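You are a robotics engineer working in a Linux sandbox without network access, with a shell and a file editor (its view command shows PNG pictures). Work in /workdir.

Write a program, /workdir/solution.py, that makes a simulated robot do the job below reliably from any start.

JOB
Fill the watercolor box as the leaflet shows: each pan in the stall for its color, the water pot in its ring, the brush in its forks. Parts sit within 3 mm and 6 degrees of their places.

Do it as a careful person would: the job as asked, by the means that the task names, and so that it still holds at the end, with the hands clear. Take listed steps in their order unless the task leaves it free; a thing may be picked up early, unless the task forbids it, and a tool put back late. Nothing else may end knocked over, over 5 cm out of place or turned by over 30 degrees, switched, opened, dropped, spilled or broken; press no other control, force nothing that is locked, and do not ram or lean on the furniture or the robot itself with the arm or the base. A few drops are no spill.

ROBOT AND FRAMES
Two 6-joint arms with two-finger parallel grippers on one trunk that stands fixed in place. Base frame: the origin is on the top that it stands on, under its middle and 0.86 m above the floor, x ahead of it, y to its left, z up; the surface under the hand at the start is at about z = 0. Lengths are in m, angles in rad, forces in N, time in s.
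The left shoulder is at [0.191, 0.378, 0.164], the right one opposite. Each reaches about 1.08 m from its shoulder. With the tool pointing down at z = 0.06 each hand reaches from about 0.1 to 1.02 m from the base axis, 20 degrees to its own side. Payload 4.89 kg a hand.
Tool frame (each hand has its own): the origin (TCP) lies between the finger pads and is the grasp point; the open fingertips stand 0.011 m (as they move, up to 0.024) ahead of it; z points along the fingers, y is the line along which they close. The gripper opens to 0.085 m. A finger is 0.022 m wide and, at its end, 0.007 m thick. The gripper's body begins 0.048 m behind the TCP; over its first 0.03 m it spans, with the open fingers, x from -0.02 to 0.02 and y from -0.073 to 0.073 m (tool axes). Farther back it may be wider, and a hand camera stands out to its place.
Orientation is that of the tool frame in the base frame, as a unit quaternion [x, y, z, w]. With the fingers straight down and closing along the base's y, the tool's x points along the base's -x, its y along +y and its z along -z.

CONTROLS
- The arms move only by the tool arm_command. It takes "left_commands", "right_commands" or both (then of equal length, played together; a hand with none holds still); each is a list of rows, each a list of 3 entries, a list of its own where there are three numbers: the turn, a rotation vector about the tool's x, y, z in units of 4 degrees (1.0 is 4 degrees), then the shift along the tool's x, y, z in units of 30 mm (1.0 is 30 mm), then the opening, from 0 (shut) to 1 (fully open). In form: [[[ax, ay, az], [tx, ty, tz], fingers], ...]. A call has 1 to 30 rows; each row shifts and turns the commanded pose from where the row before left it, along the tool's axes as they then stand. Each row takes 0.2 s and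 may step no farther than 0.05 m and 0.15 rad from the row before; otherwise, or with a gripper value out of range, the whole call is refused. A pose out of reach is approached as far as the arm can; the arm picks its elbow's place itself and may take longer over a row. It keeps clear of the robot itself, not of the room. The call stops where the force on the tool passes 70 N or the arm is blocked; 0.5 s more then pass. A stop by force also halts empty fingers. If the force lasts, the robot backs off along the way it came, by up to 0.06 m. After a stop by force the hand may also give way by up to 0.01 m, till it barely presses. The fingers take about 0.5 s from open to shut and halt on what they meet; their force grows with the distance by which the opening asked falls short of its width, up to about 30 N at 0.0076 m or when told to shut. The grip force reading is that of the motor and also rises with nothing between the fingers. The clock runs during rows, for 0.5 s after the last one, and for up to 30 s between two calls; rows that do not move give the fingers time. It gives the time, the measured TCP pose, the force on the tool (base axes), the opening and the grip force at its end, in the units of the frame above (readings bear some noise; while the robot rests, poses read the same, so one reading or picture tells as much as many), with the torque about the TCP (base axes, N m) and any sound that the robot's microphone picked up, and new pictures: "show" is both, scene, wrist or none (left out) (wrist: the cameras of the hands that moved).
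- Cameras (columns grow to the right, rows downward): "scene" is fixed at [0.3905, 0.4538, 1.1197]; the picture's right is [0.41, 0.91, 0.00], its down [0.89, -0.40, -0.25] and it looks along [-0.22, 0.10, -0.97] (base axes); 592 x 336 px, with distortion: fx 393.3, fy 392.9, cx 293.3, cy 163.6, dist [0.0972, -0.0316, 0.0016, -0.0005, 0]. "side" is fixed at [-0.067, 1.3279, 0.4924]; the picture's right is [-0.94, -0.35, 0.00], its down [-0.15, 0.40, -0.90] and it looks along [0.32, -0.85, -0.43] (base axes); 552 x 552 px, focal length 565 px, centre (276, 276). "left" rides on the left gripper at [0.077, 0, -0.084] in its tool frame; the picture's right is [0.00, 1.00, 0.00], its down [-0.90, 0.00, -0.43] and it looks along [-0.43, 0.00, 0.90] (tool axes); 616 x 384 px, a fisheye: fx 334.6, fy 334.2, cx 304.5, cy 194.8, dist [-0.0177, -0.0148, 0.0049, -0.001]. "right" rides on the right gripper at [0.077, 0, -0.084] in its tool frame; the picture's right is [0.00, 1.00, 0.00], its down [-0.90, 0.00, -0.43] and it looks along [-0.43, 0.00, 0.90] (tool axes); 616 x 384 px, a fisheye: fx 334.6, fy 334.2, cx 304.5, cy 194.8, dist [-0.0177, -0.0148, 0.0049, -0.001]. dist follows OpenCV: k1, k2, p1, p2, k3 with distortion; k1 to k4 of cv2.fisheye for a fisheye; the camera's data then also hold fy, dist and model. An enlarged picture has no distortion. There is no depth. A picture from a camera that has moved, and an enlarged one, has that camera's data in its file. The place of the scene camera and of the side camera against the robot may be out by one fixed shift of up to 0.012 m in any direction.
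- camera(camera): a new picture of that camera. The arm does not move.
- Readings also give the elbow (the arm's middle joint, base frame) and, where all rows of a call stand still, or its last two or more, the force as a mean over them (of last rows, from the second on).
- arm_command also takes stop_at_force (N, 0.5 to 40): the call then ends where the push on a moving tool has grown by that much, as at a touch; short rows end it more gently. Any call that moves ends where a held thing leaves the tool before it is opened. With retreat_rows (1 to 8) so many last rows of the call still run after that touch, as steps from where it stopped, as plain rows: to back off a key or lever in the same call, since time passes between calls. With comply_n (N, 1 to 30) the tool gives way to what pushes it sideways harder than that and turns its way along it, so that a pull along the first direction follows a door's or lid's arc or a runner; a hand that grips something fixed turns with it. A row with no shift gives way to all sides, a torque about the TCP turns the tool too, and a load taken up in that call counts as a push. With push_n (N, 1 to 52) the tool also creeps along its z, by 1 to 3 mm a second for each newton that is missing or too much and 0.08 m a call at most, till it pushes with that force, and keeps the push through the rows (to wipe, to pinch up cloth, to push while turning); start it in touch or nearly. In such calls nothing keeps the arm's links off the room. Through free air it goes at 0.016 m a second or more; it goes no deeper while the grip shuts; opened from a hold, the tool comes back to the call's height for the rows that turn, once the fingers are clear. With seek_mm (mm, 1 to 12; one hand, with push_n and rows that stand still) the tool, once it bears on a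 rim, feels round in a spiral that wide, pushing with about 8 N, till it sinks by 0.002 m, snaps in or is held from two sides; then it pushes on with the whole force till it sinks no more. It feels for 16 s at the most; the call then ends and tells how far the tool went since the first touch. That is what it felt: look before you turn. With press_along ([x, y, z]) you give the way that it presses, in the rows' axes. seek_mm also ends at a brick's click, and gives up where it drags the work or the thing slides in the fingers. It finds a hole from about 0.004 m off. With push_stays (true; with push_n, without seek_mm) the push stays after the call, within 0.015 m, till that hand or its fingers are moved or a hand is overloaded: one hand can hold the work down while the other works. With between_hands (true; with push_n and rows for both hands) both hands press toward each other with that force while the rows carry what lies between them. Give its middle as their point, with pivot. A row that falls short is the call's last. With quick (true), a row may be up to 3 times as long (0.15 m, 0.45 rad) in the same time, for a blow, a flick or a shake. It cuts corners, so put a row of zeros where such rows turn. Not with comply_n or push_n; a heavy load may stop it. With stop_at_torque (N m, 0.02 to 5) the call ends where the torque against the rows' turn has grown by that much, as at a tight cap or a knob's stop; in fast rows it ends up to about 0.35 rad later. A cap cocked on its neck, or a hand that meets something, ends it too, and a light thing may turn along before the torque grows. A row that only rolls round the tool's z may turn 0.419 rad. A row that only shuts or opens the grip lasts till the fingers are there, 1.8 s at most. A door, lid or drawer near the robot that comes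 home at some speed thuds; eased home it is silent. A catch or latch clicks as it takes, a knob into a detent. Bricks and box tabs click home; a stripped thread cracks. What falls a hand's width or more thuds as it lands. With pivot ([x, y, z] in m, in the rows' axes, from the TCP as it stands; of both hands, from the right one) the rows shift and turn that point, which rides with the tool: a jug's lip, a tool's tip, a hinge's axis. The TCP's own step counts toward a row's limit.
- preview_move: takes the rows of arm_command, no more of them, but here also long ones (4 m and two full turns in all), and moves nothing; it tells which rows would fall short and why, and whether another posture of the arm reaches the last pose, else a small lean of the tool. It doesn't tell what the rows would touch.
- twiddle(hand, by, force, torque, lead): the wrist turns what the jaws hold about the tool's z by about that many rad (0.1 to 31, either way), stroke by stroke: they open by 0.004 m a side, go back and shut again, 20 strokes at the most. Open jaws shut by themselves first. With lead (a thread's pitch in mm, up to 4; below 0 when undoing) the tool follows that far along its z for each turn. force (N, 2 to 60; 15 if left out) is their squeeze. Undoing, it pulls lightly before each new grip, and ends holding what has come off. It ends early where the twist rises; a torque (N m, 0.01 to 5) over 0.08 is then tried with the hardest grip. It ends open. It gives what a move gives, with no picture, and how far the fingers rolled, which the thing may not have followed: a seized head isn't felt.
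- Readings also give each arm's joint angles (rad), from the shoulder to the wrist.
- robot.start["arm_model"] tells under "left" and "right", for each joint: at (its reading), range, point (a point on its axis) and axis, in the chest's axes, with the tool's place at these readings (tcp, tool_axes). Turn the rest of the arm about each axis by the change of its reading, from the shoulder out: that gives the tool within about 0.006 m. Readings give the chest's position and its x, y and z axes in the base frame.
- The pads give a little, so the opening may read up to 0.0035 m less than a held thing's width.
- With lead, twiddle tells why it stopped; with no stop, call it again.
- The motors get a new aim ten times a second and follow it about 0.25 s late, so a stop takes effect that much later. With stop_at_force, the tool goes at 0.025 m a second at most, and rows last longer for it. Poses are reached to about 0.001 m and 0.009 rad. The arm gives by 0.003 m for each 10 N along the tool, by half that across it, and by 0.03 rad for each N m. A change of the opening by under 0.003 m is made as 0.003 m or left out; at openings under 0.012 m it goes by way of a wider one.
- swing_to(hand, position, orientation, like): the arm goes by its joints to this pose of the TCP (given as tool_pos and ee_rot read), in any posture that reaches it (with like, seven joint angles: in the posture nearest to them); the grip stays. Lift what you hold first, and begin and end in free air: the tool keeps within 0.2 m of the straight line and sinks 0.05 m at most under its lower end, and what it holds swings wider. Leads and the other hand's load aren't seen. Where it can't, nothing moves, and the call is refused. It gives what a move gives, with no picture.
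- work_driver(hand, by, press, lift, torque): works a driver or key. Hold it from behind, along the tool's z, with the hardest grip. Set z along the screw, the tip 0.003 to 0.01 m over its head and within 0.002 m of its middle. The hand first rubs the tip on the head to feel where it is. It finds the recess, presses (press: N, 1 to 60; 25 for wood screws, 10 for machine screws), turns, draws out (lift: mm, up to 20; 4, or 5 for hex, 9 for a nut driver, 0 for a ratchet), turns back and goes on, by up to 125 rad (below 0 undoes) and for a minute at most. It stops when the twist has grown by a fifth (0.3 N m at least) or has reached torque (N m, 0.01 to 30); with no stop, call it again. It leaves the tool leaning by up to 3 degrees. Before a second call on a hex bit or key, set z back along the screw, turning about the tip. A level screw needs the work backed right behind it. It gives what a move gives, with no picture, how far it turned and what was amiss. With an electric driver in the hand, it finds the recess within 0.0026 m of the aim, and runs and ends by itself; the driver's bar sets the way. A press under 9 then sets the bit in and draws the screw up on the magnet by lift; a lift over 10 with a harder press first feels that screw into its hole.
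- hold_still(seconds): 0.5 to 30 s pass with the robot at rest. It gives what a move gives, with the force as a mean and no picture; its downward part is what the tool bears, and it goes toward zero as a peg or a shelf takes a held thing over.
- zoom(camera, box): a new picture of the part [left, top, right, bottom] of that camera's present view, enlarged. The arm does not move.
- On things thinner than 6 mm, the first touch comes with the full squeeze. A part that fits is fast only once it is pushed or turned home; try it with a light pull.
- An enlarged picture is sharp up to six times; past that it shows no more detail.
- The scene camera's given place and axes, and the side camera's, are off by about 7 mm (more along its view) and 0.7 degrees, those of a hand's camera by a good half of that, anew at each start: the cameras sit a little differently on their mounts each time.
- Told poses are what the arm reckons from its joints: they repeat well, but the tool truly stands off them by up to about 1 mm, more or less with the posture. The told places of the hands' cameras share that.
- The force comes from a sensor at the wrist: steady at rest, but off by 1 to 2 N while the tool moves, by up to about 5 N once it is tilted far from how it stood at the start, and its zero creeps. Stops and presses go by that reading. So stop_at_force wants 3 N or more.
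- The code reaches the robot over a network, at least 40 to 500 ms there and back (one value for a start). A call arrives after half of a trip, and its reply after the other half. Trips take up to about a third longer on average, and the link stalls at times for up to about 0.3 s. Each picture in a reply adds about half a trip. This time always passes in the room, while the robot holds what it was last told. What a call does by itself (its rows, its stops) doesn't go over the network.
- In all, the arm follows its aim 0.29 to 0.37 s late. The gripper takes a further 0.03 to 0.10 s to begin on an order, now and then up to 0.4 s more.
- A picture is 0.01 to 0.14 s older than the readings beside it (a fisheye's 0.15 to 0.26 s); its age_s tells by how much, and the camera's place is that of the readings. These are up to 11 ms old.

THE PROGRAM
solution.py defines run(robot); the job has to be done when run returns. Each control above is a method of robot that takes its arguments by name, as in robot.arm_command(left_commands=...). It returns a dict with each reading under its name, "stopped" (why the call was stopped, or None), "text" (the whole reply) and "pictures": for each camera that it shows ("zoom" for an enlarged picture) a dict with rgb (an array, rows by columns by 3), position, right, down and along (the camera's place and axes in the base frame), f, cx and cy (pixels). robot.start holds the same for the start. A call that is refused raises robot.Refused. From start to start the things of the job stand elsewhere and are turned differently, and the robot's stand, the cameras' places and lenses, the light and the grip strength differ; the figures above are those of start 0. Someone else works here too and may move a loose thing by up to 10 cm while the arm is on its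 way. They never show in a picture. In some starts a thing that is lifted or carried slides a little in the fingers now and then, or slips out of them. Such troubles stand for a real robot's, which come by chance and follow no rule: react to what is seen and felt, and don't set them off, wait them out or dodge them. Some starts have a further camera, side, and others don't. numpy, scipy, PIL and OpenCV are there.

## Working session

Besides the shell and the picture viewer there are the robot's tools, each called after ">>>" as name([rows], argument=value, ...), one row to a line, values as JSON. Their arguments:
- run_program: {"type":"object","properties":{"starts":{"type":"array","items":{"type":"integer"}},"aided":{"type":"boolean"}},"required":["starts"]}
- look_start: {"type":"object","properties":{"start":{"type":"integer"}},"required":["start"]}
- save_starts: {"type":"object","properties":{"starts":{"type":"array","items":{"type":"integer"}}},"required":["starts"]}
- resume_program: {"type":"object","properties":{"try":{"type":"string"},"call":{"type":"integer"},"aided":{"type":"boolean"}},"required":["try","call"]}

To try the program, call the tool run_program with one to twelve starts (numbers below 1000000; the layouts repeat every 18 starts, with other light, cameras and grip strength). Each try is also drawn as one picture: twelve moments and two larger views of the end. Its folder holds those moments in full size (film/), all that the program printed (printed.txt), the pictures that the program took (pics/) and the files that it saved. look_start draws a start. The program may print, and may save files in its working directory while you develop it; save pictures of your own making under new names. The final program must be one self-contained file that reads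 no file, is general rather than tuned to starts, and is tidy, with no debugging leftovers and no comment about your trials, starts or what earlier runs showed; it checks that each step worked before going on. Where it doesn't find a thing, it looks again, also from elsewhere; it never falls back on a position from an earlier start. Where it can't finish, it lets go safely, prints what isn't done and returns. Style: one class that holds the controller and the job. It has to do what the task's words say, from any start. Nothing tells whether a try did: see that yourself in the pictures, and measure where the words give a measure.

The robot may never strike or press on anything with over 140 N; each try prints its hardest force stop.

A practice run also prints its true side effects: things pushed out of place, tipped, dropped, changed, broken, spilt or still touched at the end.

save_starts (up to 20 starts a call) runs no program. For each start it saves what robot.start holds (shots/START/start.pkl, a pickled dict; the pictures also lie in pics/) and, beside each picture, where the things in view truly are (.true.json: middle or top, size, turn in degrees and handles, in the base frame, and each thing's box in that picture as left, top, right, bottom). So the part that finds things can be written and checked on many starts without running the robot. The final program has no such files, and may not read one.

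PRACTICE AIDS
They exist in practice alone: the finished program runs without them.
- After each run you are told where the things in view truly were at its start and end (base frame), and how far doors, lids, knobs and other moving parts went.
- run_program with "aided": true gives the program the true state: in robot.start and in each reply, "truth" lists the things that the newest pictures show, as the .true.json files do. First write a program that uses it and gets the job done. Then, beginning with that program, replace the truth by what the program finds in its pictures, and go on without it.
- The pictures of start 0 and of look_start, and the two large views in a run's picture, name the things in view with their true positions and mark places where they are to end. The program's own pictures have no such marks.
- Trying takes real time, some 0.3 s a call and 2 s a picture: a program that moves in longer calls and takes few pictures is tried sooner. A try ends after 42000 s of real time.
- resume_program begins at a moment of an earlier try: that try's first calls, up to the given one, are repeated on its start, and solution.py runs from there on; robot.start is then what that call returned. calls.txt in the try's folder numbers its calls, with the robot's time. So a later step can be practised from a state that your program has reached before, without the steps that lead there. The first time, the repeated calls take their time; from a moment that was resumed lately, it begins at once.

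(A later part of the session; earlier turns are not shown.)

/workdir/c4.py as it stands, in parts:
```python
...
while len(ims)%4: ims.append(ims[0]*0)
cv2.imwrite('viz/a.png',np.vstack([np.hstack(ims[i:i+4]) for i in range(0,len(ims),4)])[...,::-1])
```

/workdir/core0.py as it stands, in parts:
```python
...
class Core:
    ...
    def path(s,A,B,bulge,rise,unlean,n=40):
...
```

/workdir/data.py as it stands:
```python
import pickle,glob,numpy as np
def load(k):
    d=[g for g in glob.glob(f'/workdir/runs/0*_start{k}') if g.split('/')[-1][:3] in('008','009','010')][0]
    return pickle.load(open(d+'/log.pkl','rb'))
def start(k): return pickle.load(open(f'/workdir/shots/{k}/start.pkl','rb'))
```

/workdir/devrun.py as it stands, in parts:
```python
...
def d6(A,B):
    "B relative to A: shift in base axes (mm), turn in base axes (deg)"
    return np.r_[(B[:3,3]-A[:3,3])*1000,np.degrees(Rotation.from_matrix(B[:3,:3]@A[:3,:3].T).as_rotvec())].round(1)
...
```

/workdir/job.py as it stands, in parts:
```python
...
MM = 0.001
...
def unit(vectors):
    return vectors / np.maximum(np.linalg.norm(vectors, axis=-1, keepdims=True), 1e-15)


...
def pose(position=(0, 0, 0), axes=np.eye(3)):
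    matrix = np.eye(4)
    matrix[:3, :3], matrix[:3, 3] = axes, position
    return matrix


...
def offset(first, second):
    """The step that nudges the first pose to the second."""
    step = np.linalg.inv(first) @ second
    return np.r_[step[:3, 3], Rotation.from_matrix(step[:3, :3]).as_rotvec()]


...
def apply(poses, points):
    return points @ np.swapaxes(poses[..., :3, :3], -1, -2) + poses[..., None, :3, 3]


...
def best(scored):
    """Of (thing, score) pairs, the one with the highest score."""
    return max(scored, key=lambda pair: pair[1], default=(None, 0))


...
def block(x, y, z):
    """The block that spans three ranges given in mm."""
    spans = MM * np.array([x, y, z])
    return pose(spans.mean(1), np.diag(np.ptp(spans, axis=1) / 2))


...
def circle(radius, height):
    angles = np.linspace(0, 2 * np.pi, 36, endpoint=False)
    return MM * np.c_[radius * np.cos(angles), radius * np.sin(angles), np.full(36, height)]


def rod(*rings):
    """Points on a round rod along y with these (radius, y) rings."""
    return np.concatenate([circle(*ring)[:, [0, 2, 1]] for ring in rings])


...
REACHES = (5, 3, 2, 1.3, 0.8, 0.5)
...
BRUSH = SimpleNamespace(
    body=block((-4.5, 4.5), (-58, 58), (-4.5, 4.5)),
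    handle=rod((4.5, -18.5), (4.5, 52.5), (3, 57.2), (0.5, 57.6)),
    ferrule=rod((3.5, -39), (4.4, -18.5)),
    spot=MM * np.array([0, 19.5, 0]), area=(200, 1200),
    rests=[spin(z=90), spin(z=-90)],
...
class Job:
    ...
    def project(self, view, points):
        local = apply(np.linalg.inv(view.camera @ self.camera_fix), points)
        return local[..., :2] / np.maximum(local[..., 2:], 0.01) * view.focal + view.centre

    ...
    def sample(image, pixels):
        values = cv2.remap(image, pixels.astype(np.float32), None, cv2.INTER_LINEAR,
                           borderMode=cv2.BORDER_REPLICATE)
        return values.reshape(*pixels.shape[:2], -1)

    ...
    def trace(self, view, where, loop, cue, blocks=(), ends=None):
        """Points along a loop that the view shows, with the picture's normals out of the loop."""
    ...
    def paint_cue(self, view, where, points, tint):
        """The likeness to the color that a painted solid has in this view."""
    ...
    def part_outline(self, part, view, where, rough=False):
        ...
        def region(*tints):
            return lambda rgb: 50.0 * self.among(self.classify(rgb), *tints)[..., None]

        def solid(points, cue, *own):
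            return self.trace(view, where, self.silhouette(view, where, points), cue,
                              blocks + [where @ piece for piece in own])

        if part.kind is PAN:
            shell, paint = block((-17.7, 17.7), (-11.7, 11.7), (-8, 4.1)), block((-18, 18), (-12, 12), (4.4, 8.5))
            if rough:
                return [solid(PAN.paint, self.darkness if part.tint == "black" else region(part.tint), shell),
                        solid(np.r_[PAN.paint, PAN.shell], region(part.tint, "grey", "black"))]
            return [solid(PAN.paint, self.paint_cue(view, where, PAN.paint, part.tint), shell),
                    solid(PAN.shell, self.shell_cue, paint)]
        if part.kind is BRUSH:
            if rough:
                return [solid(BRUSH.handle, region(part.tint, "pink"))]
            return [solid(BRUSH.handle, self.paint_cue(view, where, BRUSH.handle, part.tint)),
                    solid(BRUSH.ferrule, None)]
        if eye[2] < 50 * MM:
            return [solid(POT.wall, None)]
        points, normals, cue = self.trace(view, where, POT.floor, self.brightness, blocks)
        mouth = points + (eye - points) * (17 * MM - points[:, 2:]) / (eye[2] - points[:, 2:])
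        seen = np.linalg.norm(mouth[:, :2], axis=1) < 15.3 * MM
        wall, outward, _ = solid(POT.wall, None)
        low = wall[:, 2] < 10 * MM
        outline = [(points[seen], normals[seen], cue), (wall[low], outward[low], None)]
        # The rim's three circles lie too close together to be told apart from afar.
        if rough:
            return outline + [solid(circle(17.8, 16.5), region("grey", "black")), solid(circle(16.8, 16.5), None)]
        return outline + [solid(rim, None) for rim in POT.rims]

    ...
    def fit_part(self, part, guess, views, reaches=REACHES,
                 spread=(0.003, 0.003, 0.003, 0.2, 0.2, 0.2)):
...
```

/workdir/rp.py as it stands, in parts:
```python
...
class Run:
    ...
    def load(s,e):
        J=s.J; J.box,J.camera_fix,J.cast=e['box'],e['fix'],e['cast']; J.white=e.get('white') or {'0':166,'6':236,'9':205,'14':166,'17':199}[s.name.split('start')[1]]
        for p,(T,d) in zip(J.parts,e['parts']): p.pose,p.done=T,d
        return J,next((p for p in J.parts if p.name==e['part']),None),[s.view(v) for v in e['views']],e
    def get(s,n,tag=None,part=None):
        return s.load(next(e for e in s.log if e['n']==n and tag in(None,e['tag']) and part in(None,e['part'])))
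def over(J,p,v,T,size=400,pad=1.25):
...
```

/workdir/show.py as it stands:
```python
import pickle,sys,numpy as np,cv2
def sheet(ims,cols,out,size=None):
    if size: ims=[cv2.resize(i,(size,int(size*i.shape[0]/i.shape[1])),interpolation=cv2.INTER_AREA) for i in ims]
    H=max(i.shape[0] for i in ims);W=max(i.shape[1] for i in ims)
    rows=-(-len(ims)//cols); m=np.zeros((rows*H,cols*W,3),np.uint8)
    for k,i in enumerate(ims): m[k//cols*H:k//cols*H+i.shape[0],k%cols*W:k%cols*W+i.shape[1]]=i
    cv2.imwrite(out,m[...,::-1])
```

```bash
cd /workdir && export OMP_NUM_THREADS=1 OPENBLAS_NUM_THREADS=1; cat c4.py; python - <<'E'
from rp import *
def pics(name,ns,h=380):
    R=Run(name); out=[]
    for n in ns:
        im=cv2.imread(R.pic[n]); im=cv2.resize(im,(int(im.shape[1]*h/im.shape[0]),h),interpolation=cv2.INTER_AREA); cv2.putText(im,str(n),(4,16),0,.6,(0,255,255),2); out.append(im)
    return out
rows=[pics('017_start205',[61,63,65]),pics('017_start209',[264,271,273])]
W=max(sum(i.shape[1] for i in r) for r in rows)
cv2.imwrite('viz/a.png',np.vstack([np.pad(np.hstack(r),((0,0),(0,W-sum(i.shape[1] for i in r)),(0,0))) for r in rows]))
E
```

```text
from rp import *
import sys,os
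ims=[]
for a in sys.argv[2:]:
    s,n,*k=a.split('/'); R=Run(os.path.basename(glob.glob('runs/*_start'+s)[-1]))
    E=[e for e in R.log if e['n']==int(n) and e['part']]
    for i in (map(int,k[0]) if k else range(len(E))):
        J,p,vs,e=R.load(E[i]); print(a,e['tag'],'%.2f'%e['res'][1],d6(J.box@p.seat,e['res'][0]))
        for v in vs: ims.append(over(J,p,v,e['res'][0],int(sys.argv[1]),1.1))
while len(ims)%4: ims.append(ims[0]*0)
cv2.imwrite('viz/a.png',np.vstack([np.hstack(ims[i:i+4]) for i in range(0,len(ims),4)])[...,::-1])
```

View /workdir/viz/a.png

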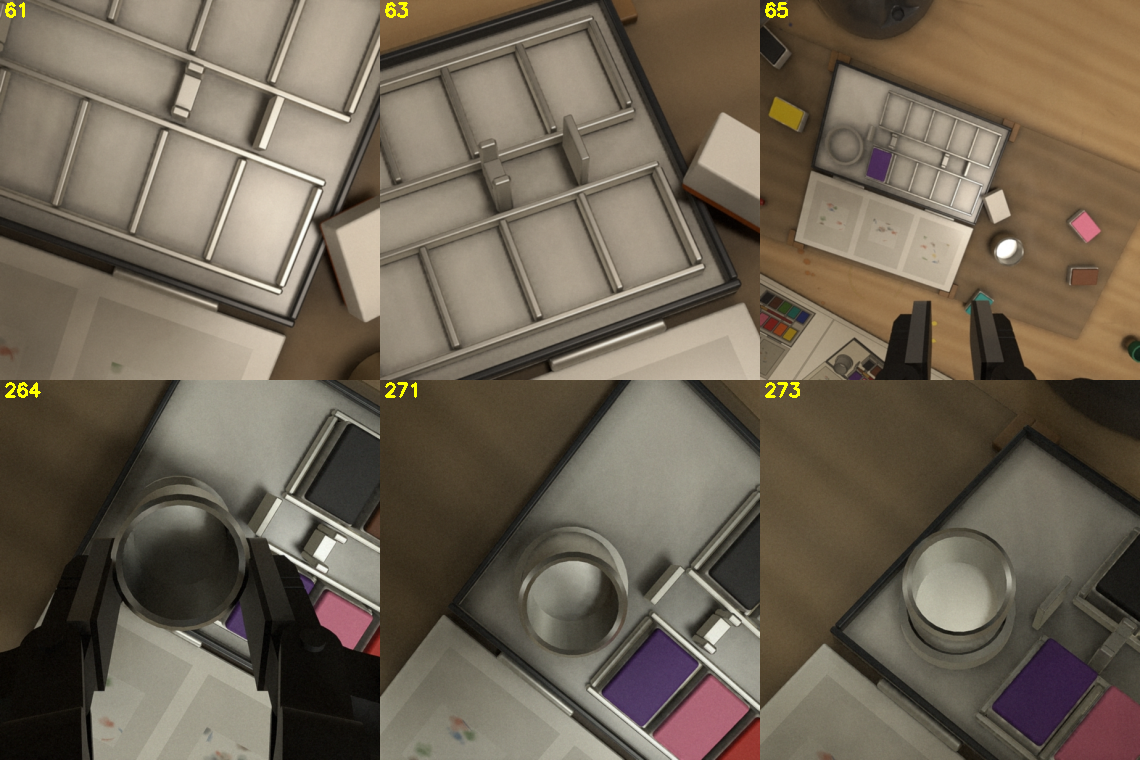

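```bash
cd /workdir && export OMP_NUM_THREADS=1 OPENBLAS_NUM_THREADS=1; for d in runs/015_* runs/017_*; do echo -n "${d##*start} "; grep -h "MEASURE brush\|HOLD.*\|SEATED brush\|PLAN brush" $d/dev.txt | awk '/MEASURE brush/&&!p{print $0; p=1} /PLAN brush/{q=1} q&&/HOLD/{print; q=0} /SEATED brush/&&!r{print;r=1}' | sed 's/\[[0-9]* [0-9]*s\]//; s/MEASURE brush \[[0-9, ]*\]//; s/up 1.00//; s/  */ /g' | tr '\n' '|' | cut -c1-190; echo; done
```

```text
100  SEATED brush [-0.1 -0.5 -0.5] up [0. 1.19] yaw -0.3|

101  SEATED brush [0.2 1.6 0.1] up [0. 1.08] yaw -0.5|

102  SEATED brush [-0.1 -0.1 -0.1] up [0. 1.32] yaw 0.0|

103  SEATED brush [ 0.8 0.4 -1. ] up [-0. 0.63] yaw 0.9|

105  SEATED brush [-0.4 1. -0.9] up [-0. 0.67] yaw -0.1|

106  SEATED brush [-0.7 1.3 -1.5] up [0. 1.32] yaw -0.6|

109  SEATED brush [ 0.2 1.3 -1.4] up [-0. 0.6] yaw 0.0|

110  SEATED brush [ 0.5 0.8 -0.6] up [-0. 0.31] yaw -0.3|

111  SEATED brush [-0.3 -0. -0.4] up [0. 1.19] yaw 0.1|

112  SEATED brush [-0. 0.1 0. ] up [-0. 1.05] yaw 0.3|

113  SEATED brush [-0.1 0.8 -0.3] up [-0. 1.07] yaw -0.5|

115  SEATED brush [ 0.1 1.7 -0.7] up [0. 0.91] yaw 0.6|

200  0.82 [357.3 309.5 12.4] | HOLD [0.59 0.68 0.63] [-0.4 1.2 0.8 0.1 0.7 0.7]| SEATED brush [ 0.8 0.6 -0.2] up [-0. 1.25] yaw 1.0|

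201  0.88 [357. 308.5 12.9] | HOLD [0.53 0.57 0.55] [-1.2 1.4 1.3 0. 0.5 0.6]| SEATED brush [-0.4 1.5 -0.5] up [0. 1.19] yaw 0.8|

202  0.84 [354.4 308.2 11.8] | HOLD [0.74 0.7 0.7 ] [ 0.1 -1.1 -0.5 -0. 0.3 -0. ]| SEATED brush [-0.2 0.4 -0.1] up [-0. 1.22] yaw -0.1|

203  0.88 [356.6 307.1 12.9] | HOLD [0.84 0.71 0.82] [ 0.1 0.6 0.3 0. -0.4 0.2]| SEATED brush [ 0.2 -1. 0.2] up [-0. 1.26] yaw -1.2|

204  0.74 [355.6 307.5 13.1] | HOLD [0.85 0.83 0.81] [-0.3 -0.8 0. -0. -0.2 -0.1]| SEATED brush [-0.7 0.3 -0. ] up [-0. 1.13] yaw -0.3|

205  0.82 [355. 310. 12.4] | HOLD [0.6 0.55 0.58] [-0.1 -1.3 0. -0. 0.2 -0.5]| SEATED brush [-0.7 0.4 -0.7] up [0. 1.24] yaw -0.9|

206  0.82 [357.2 308.5 11.8] | HOLD [0.68 0.64 0.61] [-0.7 1.1 -0. 0.1 0.6 1.1]| SEATED brush [ 0.6 0.9 -1. ] up [-0. 0.93] yaw 0.6|

207  0.88 [355.6 309. 12.2] | HOLD [0.82 0.77 0.79] [-0. -1.1 0.7 -0. -0.2 -0.1]| SEATED brush [-0.2 0.8 -0.5] up [-0. 1.15] yaw -0.6|

208  0.85 [355.8 310.6 12.5] | HOLD [0.77 0.78 0.75] [ 0.2 -0.1 0.1 -0. 0.1 -0.1]| NOT-SEATED brush [ 0.1 -0.7 1.9] up [ 0. -2.67] yaw 0.1|

209 
210  0.82 [355.8 307.9 12.7] | HOLD [0.78 0.77 0.77] [-0.3 0. 0.2 0. -0.3 0.3]| SEATED brush [-0.1 0.3 -0.6] up [0. 1.05] yaw -0.7|

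211  0.85 [356.1 308.7 12.2] | HOLD [0.85 0.71 0.79] [-0.2 0.9 -0.2 0. 0. 0.3]| SEATED brush [ 0.2 1.5 -1.1] up [-0. 0.8] yaw -0.2|
```

```bash
cd /workdir && export OMP_NUM_THREADS=1 OPENBLAS_NUM_THREADS=1; grep "brush" runs/017_start208/dev.txt | head -5 | cut -c1-150; python c4.py 420 208/263/0 208/265 208/271 208/280/0 209/273/0
```

```text
[26 87s]   detect brush [24, 26] 0.76 [356. 311.  10.] up 1.00
[263 592s]   MEASURE brush [261, 263] 0.85 [355.8 310.6  12.5] up 1.00
[263 592s] PLAN brush direct 9 6.0 [-90.  -5.] [-90.  -5.] [356. 310.  35.] [230. 532.  55.]
[280 625s]   MEASURE brush [278, 280] 0.85 [230.4 532.   30.6] up 1.00
[280 625s] NOT-SEATED brush [ 0.1 -0.7  1.9] up [ 0.   -2.67] yaw 0.1
208/263/0 measure 0.85 [ 125.6 -222.7  -16.2    0.4    0.    -0.1]
208/265 pick 0.80 [ 125.7 -222.9  -16.    -0.3    0.    -0.2]
208/271 measure_hold 0.78 [-0.   1.  39.   0.3 -0.1  0. ]
208/280/0 measure 0.85 [ 0.1 -0.7  1.9 -2.7 -0.  -0.1]Traceback (most recent call last):
  File "/workdir/c4.py", line 8, in <module>
    J,p,vs,e=R.load(E[i]); print(a,e['tag'],'%.2f'%e['res'][1],d6(J.box@p.seat,e['res'][0]))
                                                               ~~^^^^^^^^^^^^^^^^^^^^^^^^^^
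  File "/workdir/devrun.py", line 9, in d6
    return np.r_[(B[:3,3]-A[:3,3])*1000,np.degrees(Rotation.from_matrix(B[:3,:3]@A[:3,:3].T).as_rotvec())].round(1)
                  ~^^^^^^
TypeError: 'NoneType' object is not subscriptable
```

View /workdir/viz/a.png

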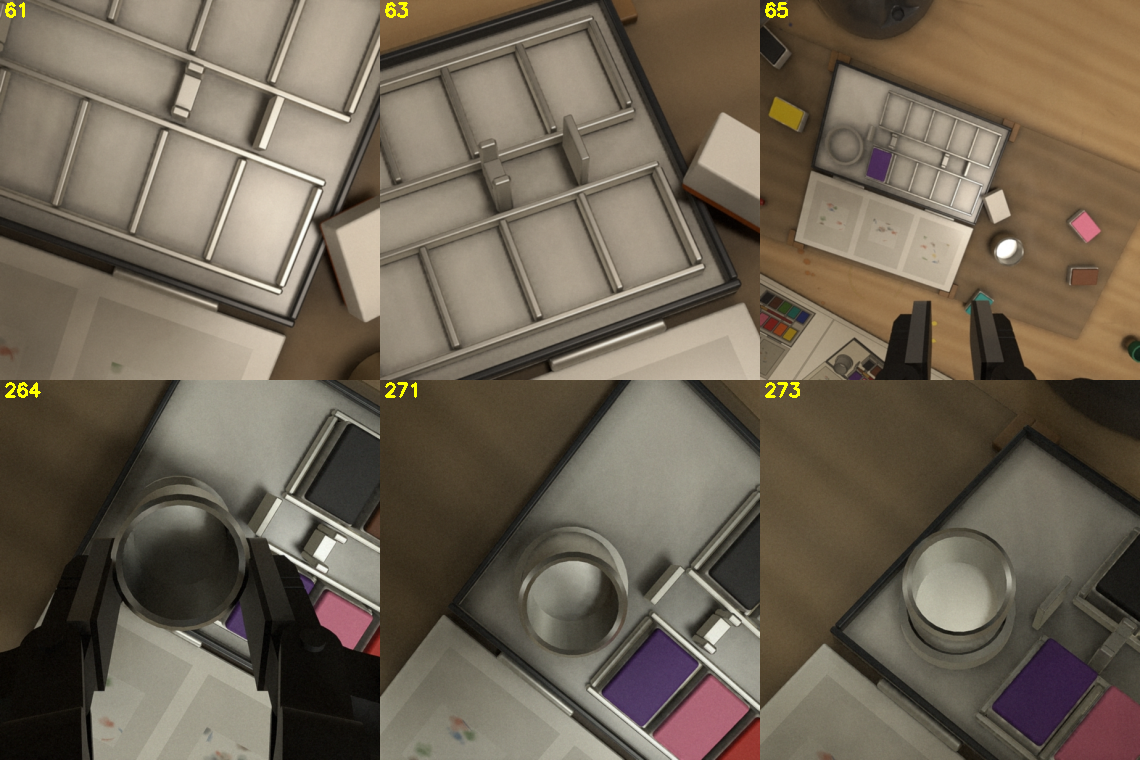

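```bash
cd /workdir && export OMP_NUM_THREADS=1 OPENBLAS_NUM_THREADS=1; python c4.py 450 208/263/0 208/265 208/271 208/280/0 209/273/1
```

```text
208/263/0 measure 0.85 [ 125.6 -222.7  -16.2    0.4    0.    -0.1]
208/265 pick 0.80 [ 125.7 -222.9  -16.    -0.3    0.    -0.2]
208/271 measure_hold 0.78 [-0.   1.  39.   0.3 -0.1  0. ]
208/280/0 measure 0.85 [ 0.1 -0.7  1.9 -2.7 -0.  -0.1]
209/273/1 measure 0.56 [  1.    0.9   8.7  -8.6   0.2 -72.8]
```

View /workdir/viz/a.png

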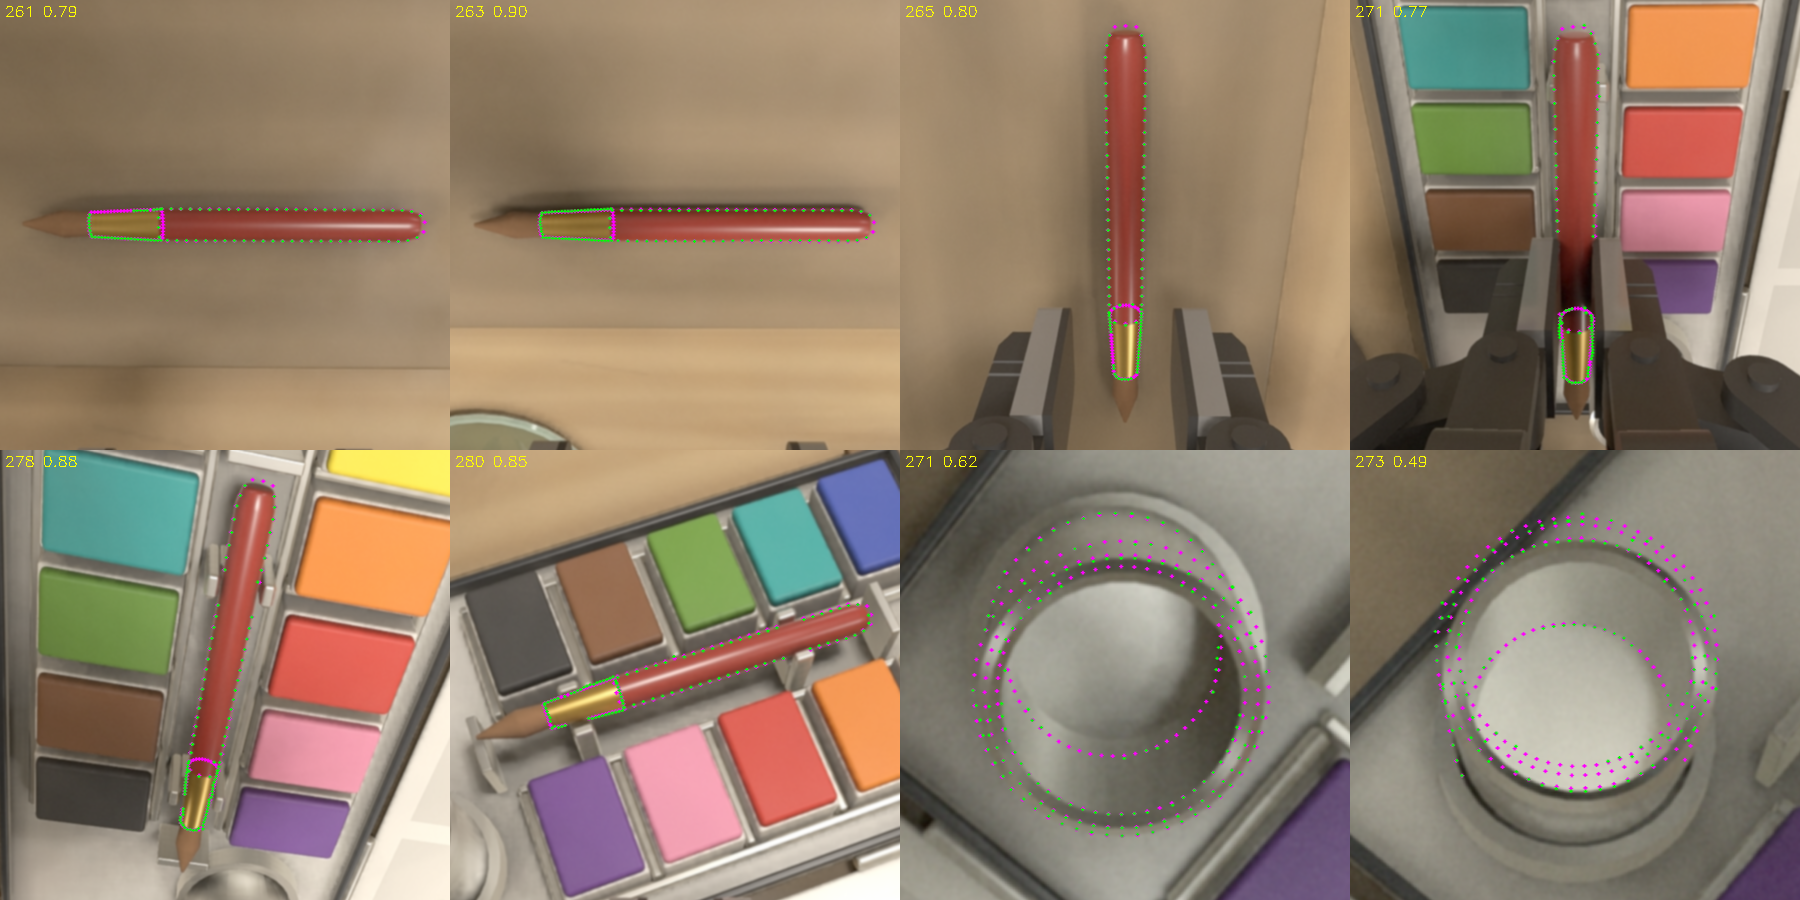

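```bash
cd /workdir && export OMP_NUM_THREADS=1 OPENBLAS_NUM_THREADS=1; grep -h -A6 -i '"pocket brush"' shots/0/pics/*scene*.true.json | head -3 | cut -c1-50; python - <<'E'
import json,glob
for f in glob.glob('shots/0/pics/*.true.json')[:4]:
    d=json.load(open(f))
    L=d if isinstance(d,list) else d.get('things',d)
    for t in L:
        if 'pocket' in json.dumps(t) or 'water pot' in json.dumps(t): print(json.dumps(t)[:300])
E
cat > br.py <<'E'
from rp import *
import os
rows=[]
for d in sorted(glob.glob('runs/017_start*'))[:7]:
    R=Run(os.path.basename(d))
    e=next((e for e in R.log if e['tag']=='measure' and e['part']=='brush'),None)
    if e is None: continue
    J,p,vs,e=R.load(e); T=e['res'][0]
    for v in vs:
        eye=apply(np.linalg.inv(T),J.eye(v)[None])[0]; side=unit(np.cross([0,1,0],eye))
        ys=np.arange(-65,65,.08)*MM; xs=np.arange(-6,6,.08)*MM
        P=xs[:,None,None]*side+ys[None,:,None]*np.array([0,1,0])
        im=J.sample(v.rgb,J.project(v,apply(T,P.reshape(-1,3))).reshape(len(xs),len(ys),2))
        im=(255*(im.clip(0,255)/255)**.7).astype('uint8').copy()
        for y in (-58,-39,-18.5,57.6): x=int((y+65)/.08); cv2.line(im,(x,0),(x,25),(0,255,0),1); cv2.line(im,(x,125),(x,150),(0,255,0),1)
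        cv2.putText(im,'%s %.1f el%.0f'%(R.name[-3:],T[1,3]*1000,np.degrees(np.arctan2(eye[1],np.hypot(eye[0],eye[2])))),(700,20),0,.6,(255,255,0),1)
        rows.append(im[15:135] if 0 else im)
cv2.imwrite('viz/a.png',np.vstack(rows[:10])[...,::-1])
E
python br.py
```

```text
{"time_s": 0.0, "things": [{"name": "paint pan", "
{"name": "water pot", "centre": [0.266, 0.73, 0.025], "size": [0.038, 0.038, 0.034], "yaw": 52.0, "tilt": 0, "foot_top_z": [0.008, 0.042], "box": [188, 346, 216, 380]}
{"name": "pocket brush", "centre": [0.356, 0.308, 0.013], "size": [0.115, 0.009, 0.009], "yaw": -90.0, "tilt": 11, "foot_top_z": [0.007, 0.018], "box": [243, 244, 264, 266]}
{"name": "water pot", "centre": [0.266, 0.73, 0.025], "size": [0.038, 0.038, 0.034], "yaw": 52.0, "tilt": 0, "foot_top_z": [0.008, 0.042], "box": [358, 176, 373, 191]}
{"name": "pocket brush", "centre": [0.356, 0.308, 0.013], "size": [0.115, 0.009, 0.009], "yaw": -90.0, "tilt": 11, "foot_top_z": [0.007, 0.018], "box": [218, 267, 258, 287]}
{"name": "water pot", "centre": [0.266, 0.73, 0.025], "size": [0.038, 0.038, 0.034], "yaw": 52.0, "tilt": 0, "foot_top_z": [0.008, 0.042]}
{"name": "pocket brush", "centre": [0.356, 0.308, 0.013], "size": [0.115, 0.009, 0.009], "yaw": -90.0, "tilt": 11, "foot_top_z": [0.007, 0.018], "box": [497, 30, 565, 56]}
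{"name": "water pot", "centre": [0.266, 0.73, 0.025], "size": [0.038, 0.038, 0.034], "yaw": 52.0, "tilt": 0, "foot_top_z": [0.008, 0.042], "box": [144, 32, 190, 72]}
{"name": "pocket brush", "centre": [0.356, 0.308, 0.013], "size": [0.115, 0.009, 0.009], "yaw": -90.0, "tilt": 11, "foot_top_z": [0.007, 0.018], "box": [-28, 142, 2, 153]}
```

View /workdir/viz/a.png

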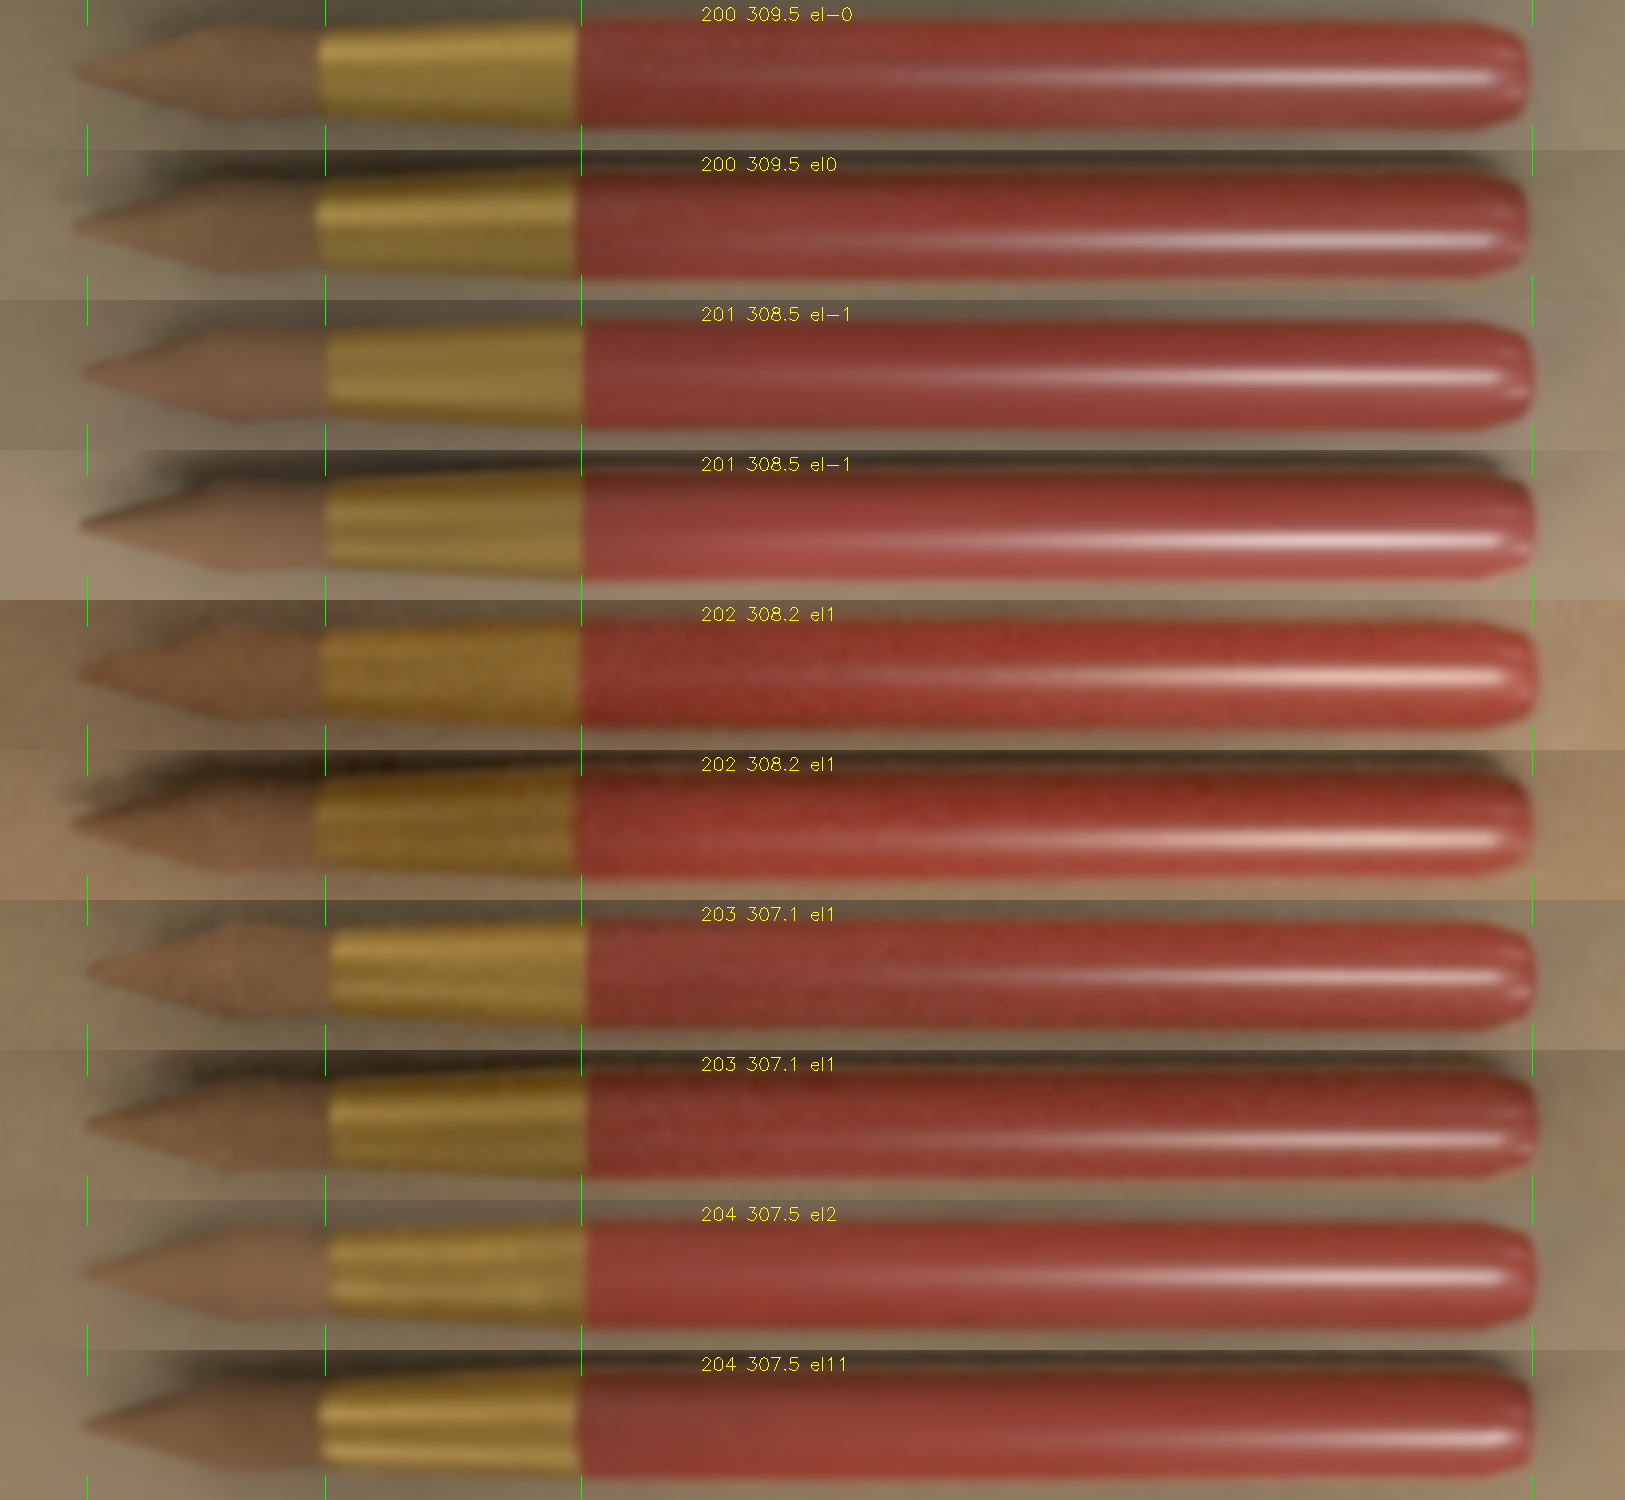

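```bash
cd /workdir && export OMP_NUM_THREADS=1 OPENBLAS_NUM_THREADS=1; cp job.py job_v3.py; cat dev.py | head -40; cat > bb.py <<'E'
"brush: lengthwise scatter of the fit under shifted guesses"
from rp import *
import os,sys
res={}
for d in sorted(glob.glob('runs/017_start*')):
    R=Run(os.path.basename(d)); out=[]
    for e in R.log:
        if e['part']!='brush' or e['tag'] not in('measure','pick','measure_hold') or len(out)>3: continue
        J,p,vs,e=R.load(e); T=e['res'][0]; r=[]
        for dy in (-1.8,0,1.8):
            g=T@pose((0,dy*MM,0))
            if e['tag']=='measure': W,s=best(J.fit_part(p,g,vs,x) for x in (REACHES,REACHES[3:]))
            elif e['tag']=='pick': W,s=J.fit_part(p,g,vs,REACHES[2:],(0.0007,0.0007,0.0003,0.02,0.02,0.02))
            else: W,s=J.fit_part(p,g,vs,REACHES[2:],(0.0005,0.0012,0.0012,0.02,0.012,0.012))
            r.append((W[1,3]*1000,s))
        r=np.array(r); out.append('%.1f~%.1f(%.2f)'%(r[1,0],np.ptp(r[:,0]),r[:,1].min()))
    print(R.name[-3:],*out)
E
python bb.py
```

```text
import importlib,job,time
from job import *
from data import *
from show import sheet
np.set_printoptions(precision=2,suppress=True,linewidth=200)
def mk(J,e,w=0.085):
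    J.state=dict(left_tool_pos=e['tool'][:3,3],left_ee_rot=Rotation.from_matrix(e['tool'][:3,:3]).as_quat(),left_opening=e.get('w',w))
    return J.view(e['pic'])
def draw(J,v,where,outline,im=None,k=1):
    if im is None: im=cv2.resize(v.rgb,None,fx=k,fy=k).clip(0,255).astype('uint8')
    m=J.edges(v,where,outline,0.6*MM)
    for p,n,c in outline:
        for u in J.project(v,apply(where,p)): cv2.circle(im,tuple(np.int32(((u+.5)*k-.5)*16)),20,(255,0,255),-1,cv2.LINE_AA,4)
    for u in m.pixels: cv2.circle(im,tuple(np.int32(((u+.5)*k-.5)*16)),16,(0,255,0),-1,cv2.LINE_AA,4)
    return im
def setup(k):
    log,tr=load(k);J=Job(SimpleNamespace(start=start(k)))
    S=[mk(J,e) for e in log if e['tag']=='szoom'];C=[mk(J,e) for e in log if e['tag']=='calib']
    r=[J.spot_box(v) for v in S];B,s=max(r,key=lambda x:x[1])
    J.box=pose(B[:3,3])@spin(z=np.degrees(np.arctan2(B[1,0],B[0,0])))
    r2=[J.spot_box(v) for v in C];r+=r2
    J.calibrate([(v,x[0]) for v,x in zip(S+C,r) if x[1]>.6]);s2=0
    g=apply(J.box,np.array([[[x,y,0] for x in(.07,.08,.15)for y in np.linspace(-.1,.1,20)]]))
    px=np.concatenate([J.sample(v.rgb,J.project(v,g))[0][J.inside(v,J.project(v,g))[0]] for v in S+C])
    J.cast=np.median(J.chroma(px[px.max(1)<240]),0)
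    print(k,np.array([x[1] for x in r]),J.box[:3,3]*1000,Rotation.from_matrix(J.box[:3,:3]).as_rotvec()*1000,round(s2,2),J.camera_fix[:3,3]*1000,J.cast)
    return J,log,tr,S
if __name__=='__main__':
    out={}
    for k in range(18):
        J,log,tr,S=setup(k);out[k]=(J.box,J.camera_fix,J.cast)
    pickle.dump(out,open('cal.pkl','wb'))
200 309.5~0.7(0.82) 308.7~3.0(0.65) 531.8~2.8(0.60) 533.0~1.7(0.68)
201 308.4~0.8(0.83) 308.2~2.6(0.68) 530.3~1.5(0.78) 533.1~0.1(0.84)
202 308.3~0.1(0.85) 307.5~2.6(0.77) 532.8~2.4(0.70) 531.7~0.7(0.70)
203 308.1~1.1(0.88) 307.5~2.6(0.72) 531.7~2.7(0.81) 530.9~1.5(0.77)
204 307.5~1.1(0.75) 307.7~2.8(0.59) 531.2~3.4(0.71) 531.3~1.6(0.70)
205 310.1~0.8(0.82) 309.1~3.1(0.70) 532.8~2.8(0.66) 533.7~1.0(0.77)
206 308.5~0.8(0.82) 307.7~3.0(0.65) 531.7~2.8(0.56) 533.1~1.1(0.74)
207 309.0~0.7(0.85) 308.9~3.2(0.61) 533.3~2.1(0.79) 533.6~0.2(0.86)
208 310.5~1.1(0.85) 310.3~3.5(0.68) 534.3~3.1(0.74) 532.1~1.7(0.77)
209
210 308.0~0.9(0.81) 308.1~2.9(0.66) 530.8~2.3(0.76) 532.5~0.1(0.88)
211 308.8~0.6(0.85) 308.3~3.0(0.68) 531.4~2.1(0.78) 533.4~0.1(0.85)
```

```bash
cd /workdir && export OMP_NUM_THREADS=1 OPENBLAS_NUM_THREADS=1; python - <<'E'
s=open('job.py').read()
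old=s[s.index("        if part.kind is BRUSH:\n            if rough:"):s.index("        if eye[2] < 50 * MM:")]
new='''        if part.kind is BRUSH:
            cue = region(part.tint, "pink") if rough else self.paint_cue(view, where, BRUSH.handle, part.tint)
            core = block((-3.1, 3.1), (-30, 53), (-3.1, 3.1))
            joint = circle(4.5, -18.5)[:, [0, 2, 1]]
            facing = unit(joint * (1, 0, 1)) @ unit(eye - joint.mean(0)) > 0.4
            outline = [solid(BRUSH.handle, cue, core), solid(BRUSH.butt, cue, block((-5, 5), (40, 53), (-5, 5)))]
            if facing.any():
                outline.append(self.trace(view, where, joint[facing], None, blocks, np.roll(joint, 1, 0)[facing]))
            return outline + [solid(BRUSH.ferrule, None, core)] * (not rough)
'''
s=s.replace(old,new)
s=s.replace("    ferrule=rod(","    butt=rod((4.5, 52.5), (3, 57.2), (0.5, 57.6)),\n    ferrule=rod(")
open('job.py','w').write(s)
E
python bb.py
```

```text
200 309.4~0.0(0.89) 308.7~0.2(0.85) 530.5~1.8(0.76) 532.8~0.0(0.89)
201 308.8~0.1(0.86) 308.3~0.1(0.89) 530.1~0.6(0.73) 532.9~0.0(0.89)
202 308.3~0.0(0.93) 307.5~0.1(0.84) 531.8~1.4(0.76) 531.6~0.0(0.85)
203 307.9~0.0(0.88) 307.5~0.7(0.77) 530.6~1.6(0.79) 532.3~0.0(0.88)
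204 308.2~0.0(0.82) 307.8~0.4(0.77) 530.1~2.0(0.74) 531.2~0.0(0.89)
205 309.8~0.0(0.89) 309.1~0.2(0.89) 531.5~1.7(0.77) 533.5~0.0(0.87)
206 308.4~0.0(0.94) 307.5~0.6(0.76) 530.6~1.6(0.82) 532.9~0.0(0.78)
207 309.5~0.0(0.96) 308.9~0.2(0.86) 532.4~1.3(0.81) 533.4~0.0(0.91)
208 310.3~0.0(0.86) 309.6~0.6(0.82) 533.6~1.5(0.77) 531.9~0.0(0.87)
209
210 308.5~0.0(0.88) 308.1~0.2(0.90) 529.8~1.6(0.77) 532.4~0.0(0.87)
211 308.6~0.0(0.92) 308.3~0.2(0.90) 530.3~1.7(0.76) 533.2~0.0(0.87)
```

```bash
cd /workdir && export OMP_NUM_THREADS=1 OPENBLAS_NUM_THREADS=1; cat > bb2.py <<'E'
from rp import *
import os,sys
ims=[]
for d in sorted(glob.glob('runs/017_start*')):
    R=Run(os.path.basename(d))
    E={}
    for e in R.log:
        if e['part']=='brush' and e['tag'] in('pick','measure_hold'): E.setdefault(e['tag'],e)
    if len(E)<2: continue
    J,p,vs,e=R.load(E['pick']); old=e['res'][0]; new,s=J.fit_part(p,old,vs,REACHES[2:],(0.0007,0.002,0.0003,0.02,0.02,0.02))
    J,p,vs,e=R.load(E['measure_hold']); g=e['guess']@np.linalg.inv(old)@new
    W,s=J.fit_part(p,g,vs,REACHES[1:],(0.0005,0.004,0.0012,0.02,0.012,0.012))
    print(R.name[-3:],offset(g,W)[:3]*1000,np.degrees(offset(g,W)[3:]),round(s,2),'box',e['box'][:3,3]*1000,'fix',d6(np.eye(4),e['fix']))
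    ims.append(over(J,p,vs[0],W,450,1.0))
cv2.imwrite('viz/a.png',np.hstack(ims[:4])[...,::-1])
E
python bb2.py
```

```text
200 [ 1.41 -1.36 -1.35] [ 1.09  0.01 -0.62] 0.69 box [232.55 519.74  11.86] fix [-1.8  0.4 -4.6  0.1  0.   0.2]
201 [ 1.6  -1.18 -1.13] [ 0.09  0.01 -0.39] 0.7 box [232.43 519.36  12.29] fix [-4.   3.4 -7.1  0.2  0.5  0.1]
202 [-1.17 -0.84 -0.52] [ 0.77  0.   -0.12] 0.76 box [229.17 518.78  12.52] fix [ 3.6  0.3  7.  -0.1  0.5 -0.1]
203 [ 0.58 -1.33 -1.3 ] [-0.2  -0.02 -0.2 ] 0.81 box [232.   519.12  11.78] fix [ 3.1  1.8 -0.8  0.1 -0.3  0.1]
204 [-0.78 -2.02 -1.41] [0.13 0.03 0.09] 0.8 box [230.53 518.81  12.03] fix [-2.2 -3.6 -2.5  0.4 -0.1  0.4]
205 [-1.57 -1.14 -0.82] [0.3  0.03 0.05] 0.75 box [229.34 520.66  12.2 ] fix [-3.   0.1 -3.8 -0.5  0.5  0.2]
206 [ 1.59 -1.51 -0.78] [ 0.35 -0.   -0.43] 0.75 box [232.5  519.69  12.28] fix [ 1.7  0.7  1.7 -0.3  0.1  0.2]
207 [-1.17 -1.16 -1.83] [-0.04  0.01  0.07] 0.81 box [230.41 520.11  12.26] fix [-2.   0.4 -3.5  0.1 -0.1  0.1]
208 [-0.21 -1.15 -1.27] [ 0.19 -0.01 -0.05] 0.77 box [230.18 520.69  12.2 ] fix [ 1.1  4.9 -6.   0.2 -0.4 -0.1]
210 [-0.07 -1.59 -1.24] [-0.22 -0.03 -0.33] 0.79 box [231.92 519.32  12.15] fix [ 2.4  0.3 -8.6  0.2 -0.2 -0. ]
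211 [ 1.05 -1.59 -0.86] [-0.1  -0.   -0.09] 0.8 box [231.09 519.48  12.34] fix [-0.2 -0.8 -4.8  0.1  0.1  0.2]
```

View /workdir/viz/a.png

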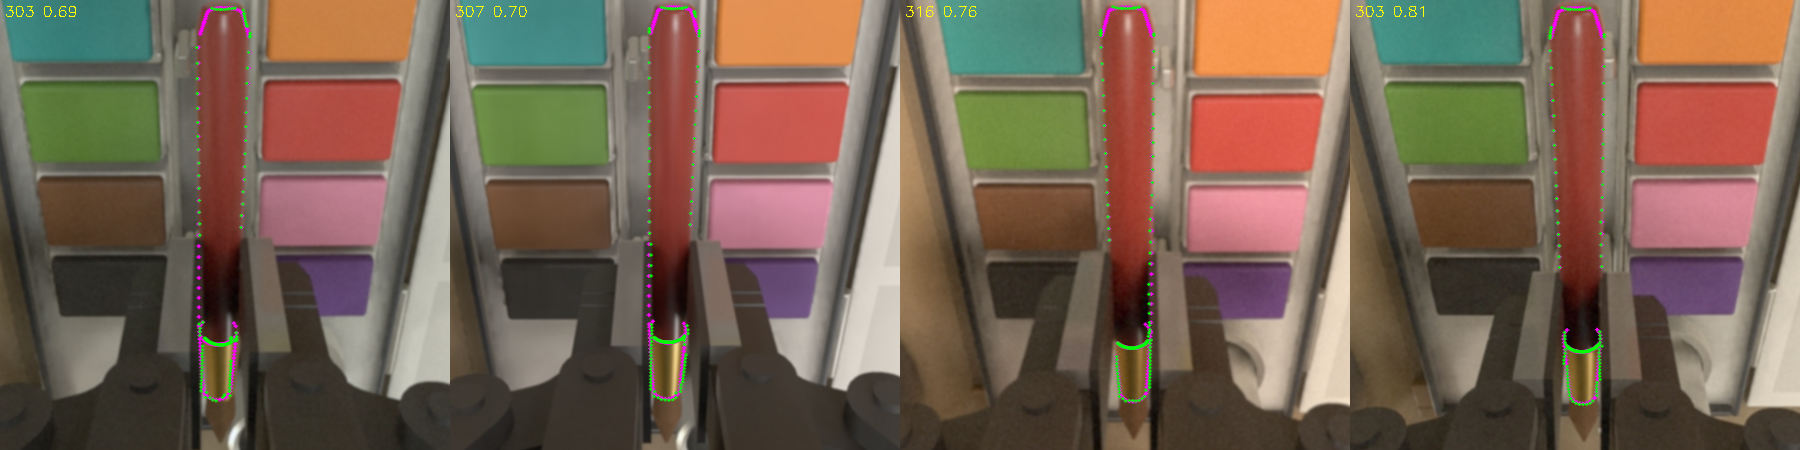

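```bash
cd /workdir && export OMP_NUM_THREADS=1 OPENBLAS_NUM_THREADS=1; cat > bb3.py <<'E'
from rp import *
import os,sys
rows=[]
for st in ('200','202','204','208'):
    R=Run('017_start'+st); E={}
    for e in R.log:
        if e['part']=='brush' and e['tag'] in('measure','pick','measure_hold'): E.setdefault(e['tag'],e)
    J,p,vm,e=R.load(E['measure']); M=J.fit_part(p,e['res'][0],vm,REACHES[2:])[0]
    J,p,vs,e=R.load(E['pick']); old=e['res'][0]; new,s=J.fit_part(p,old,vs,REACHES[2:],(0.0007,0.002,0.0003,0.02,0.02,0.02))
    J,p,vh,e=R.load(E['measure_hold']); g=e['guess']@np.linalg.inv(old)@new
    g=J.fit_part(p,g,vh,REACHES[1:],(0.002,0.00001,0.00001,0.0001,0.012,0.02))[0]
    row=[]
    for v,T in ((vm[0],M),(vs[0],new),(vh[0],g)):
      for y0 in (53,-18.5):
        c=J.project(v,apply(T,MM*np.array([[0,y0,0]])))[0]; sc=v.focal/np.linalg.norm(J.eye(v)-apply(T,MM*np.array([[0,y0,0]]))[0])*MM
        k=270/(16*sc); A=np.array([[k,0,135-k*c[0]],[0,k,135-k*c[1]]])
        im=cv2.warpAffine(v.rgb,A,(270,270),flags=cv2.INTER_CUBIC); im=(255*(im.clip(0,255)/255)**.7).astype('uint8')
        for pts,n,cue in J.part_outline(p,v,T):
            for x in J.project(v,apply(T,pts)): cv2.circle(im,tuple(np.int32((x*k+A[:,2])*16)),14,(0,255,255),-1,cv2.LINE_AA,4)
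        row.append(im)
    rows.append(np.hstack(row))
cv2.imwrite('viz/a.png',np.vstack(rows)[...,::-1])
E
python bb3.py
```

```text
(no output)
```

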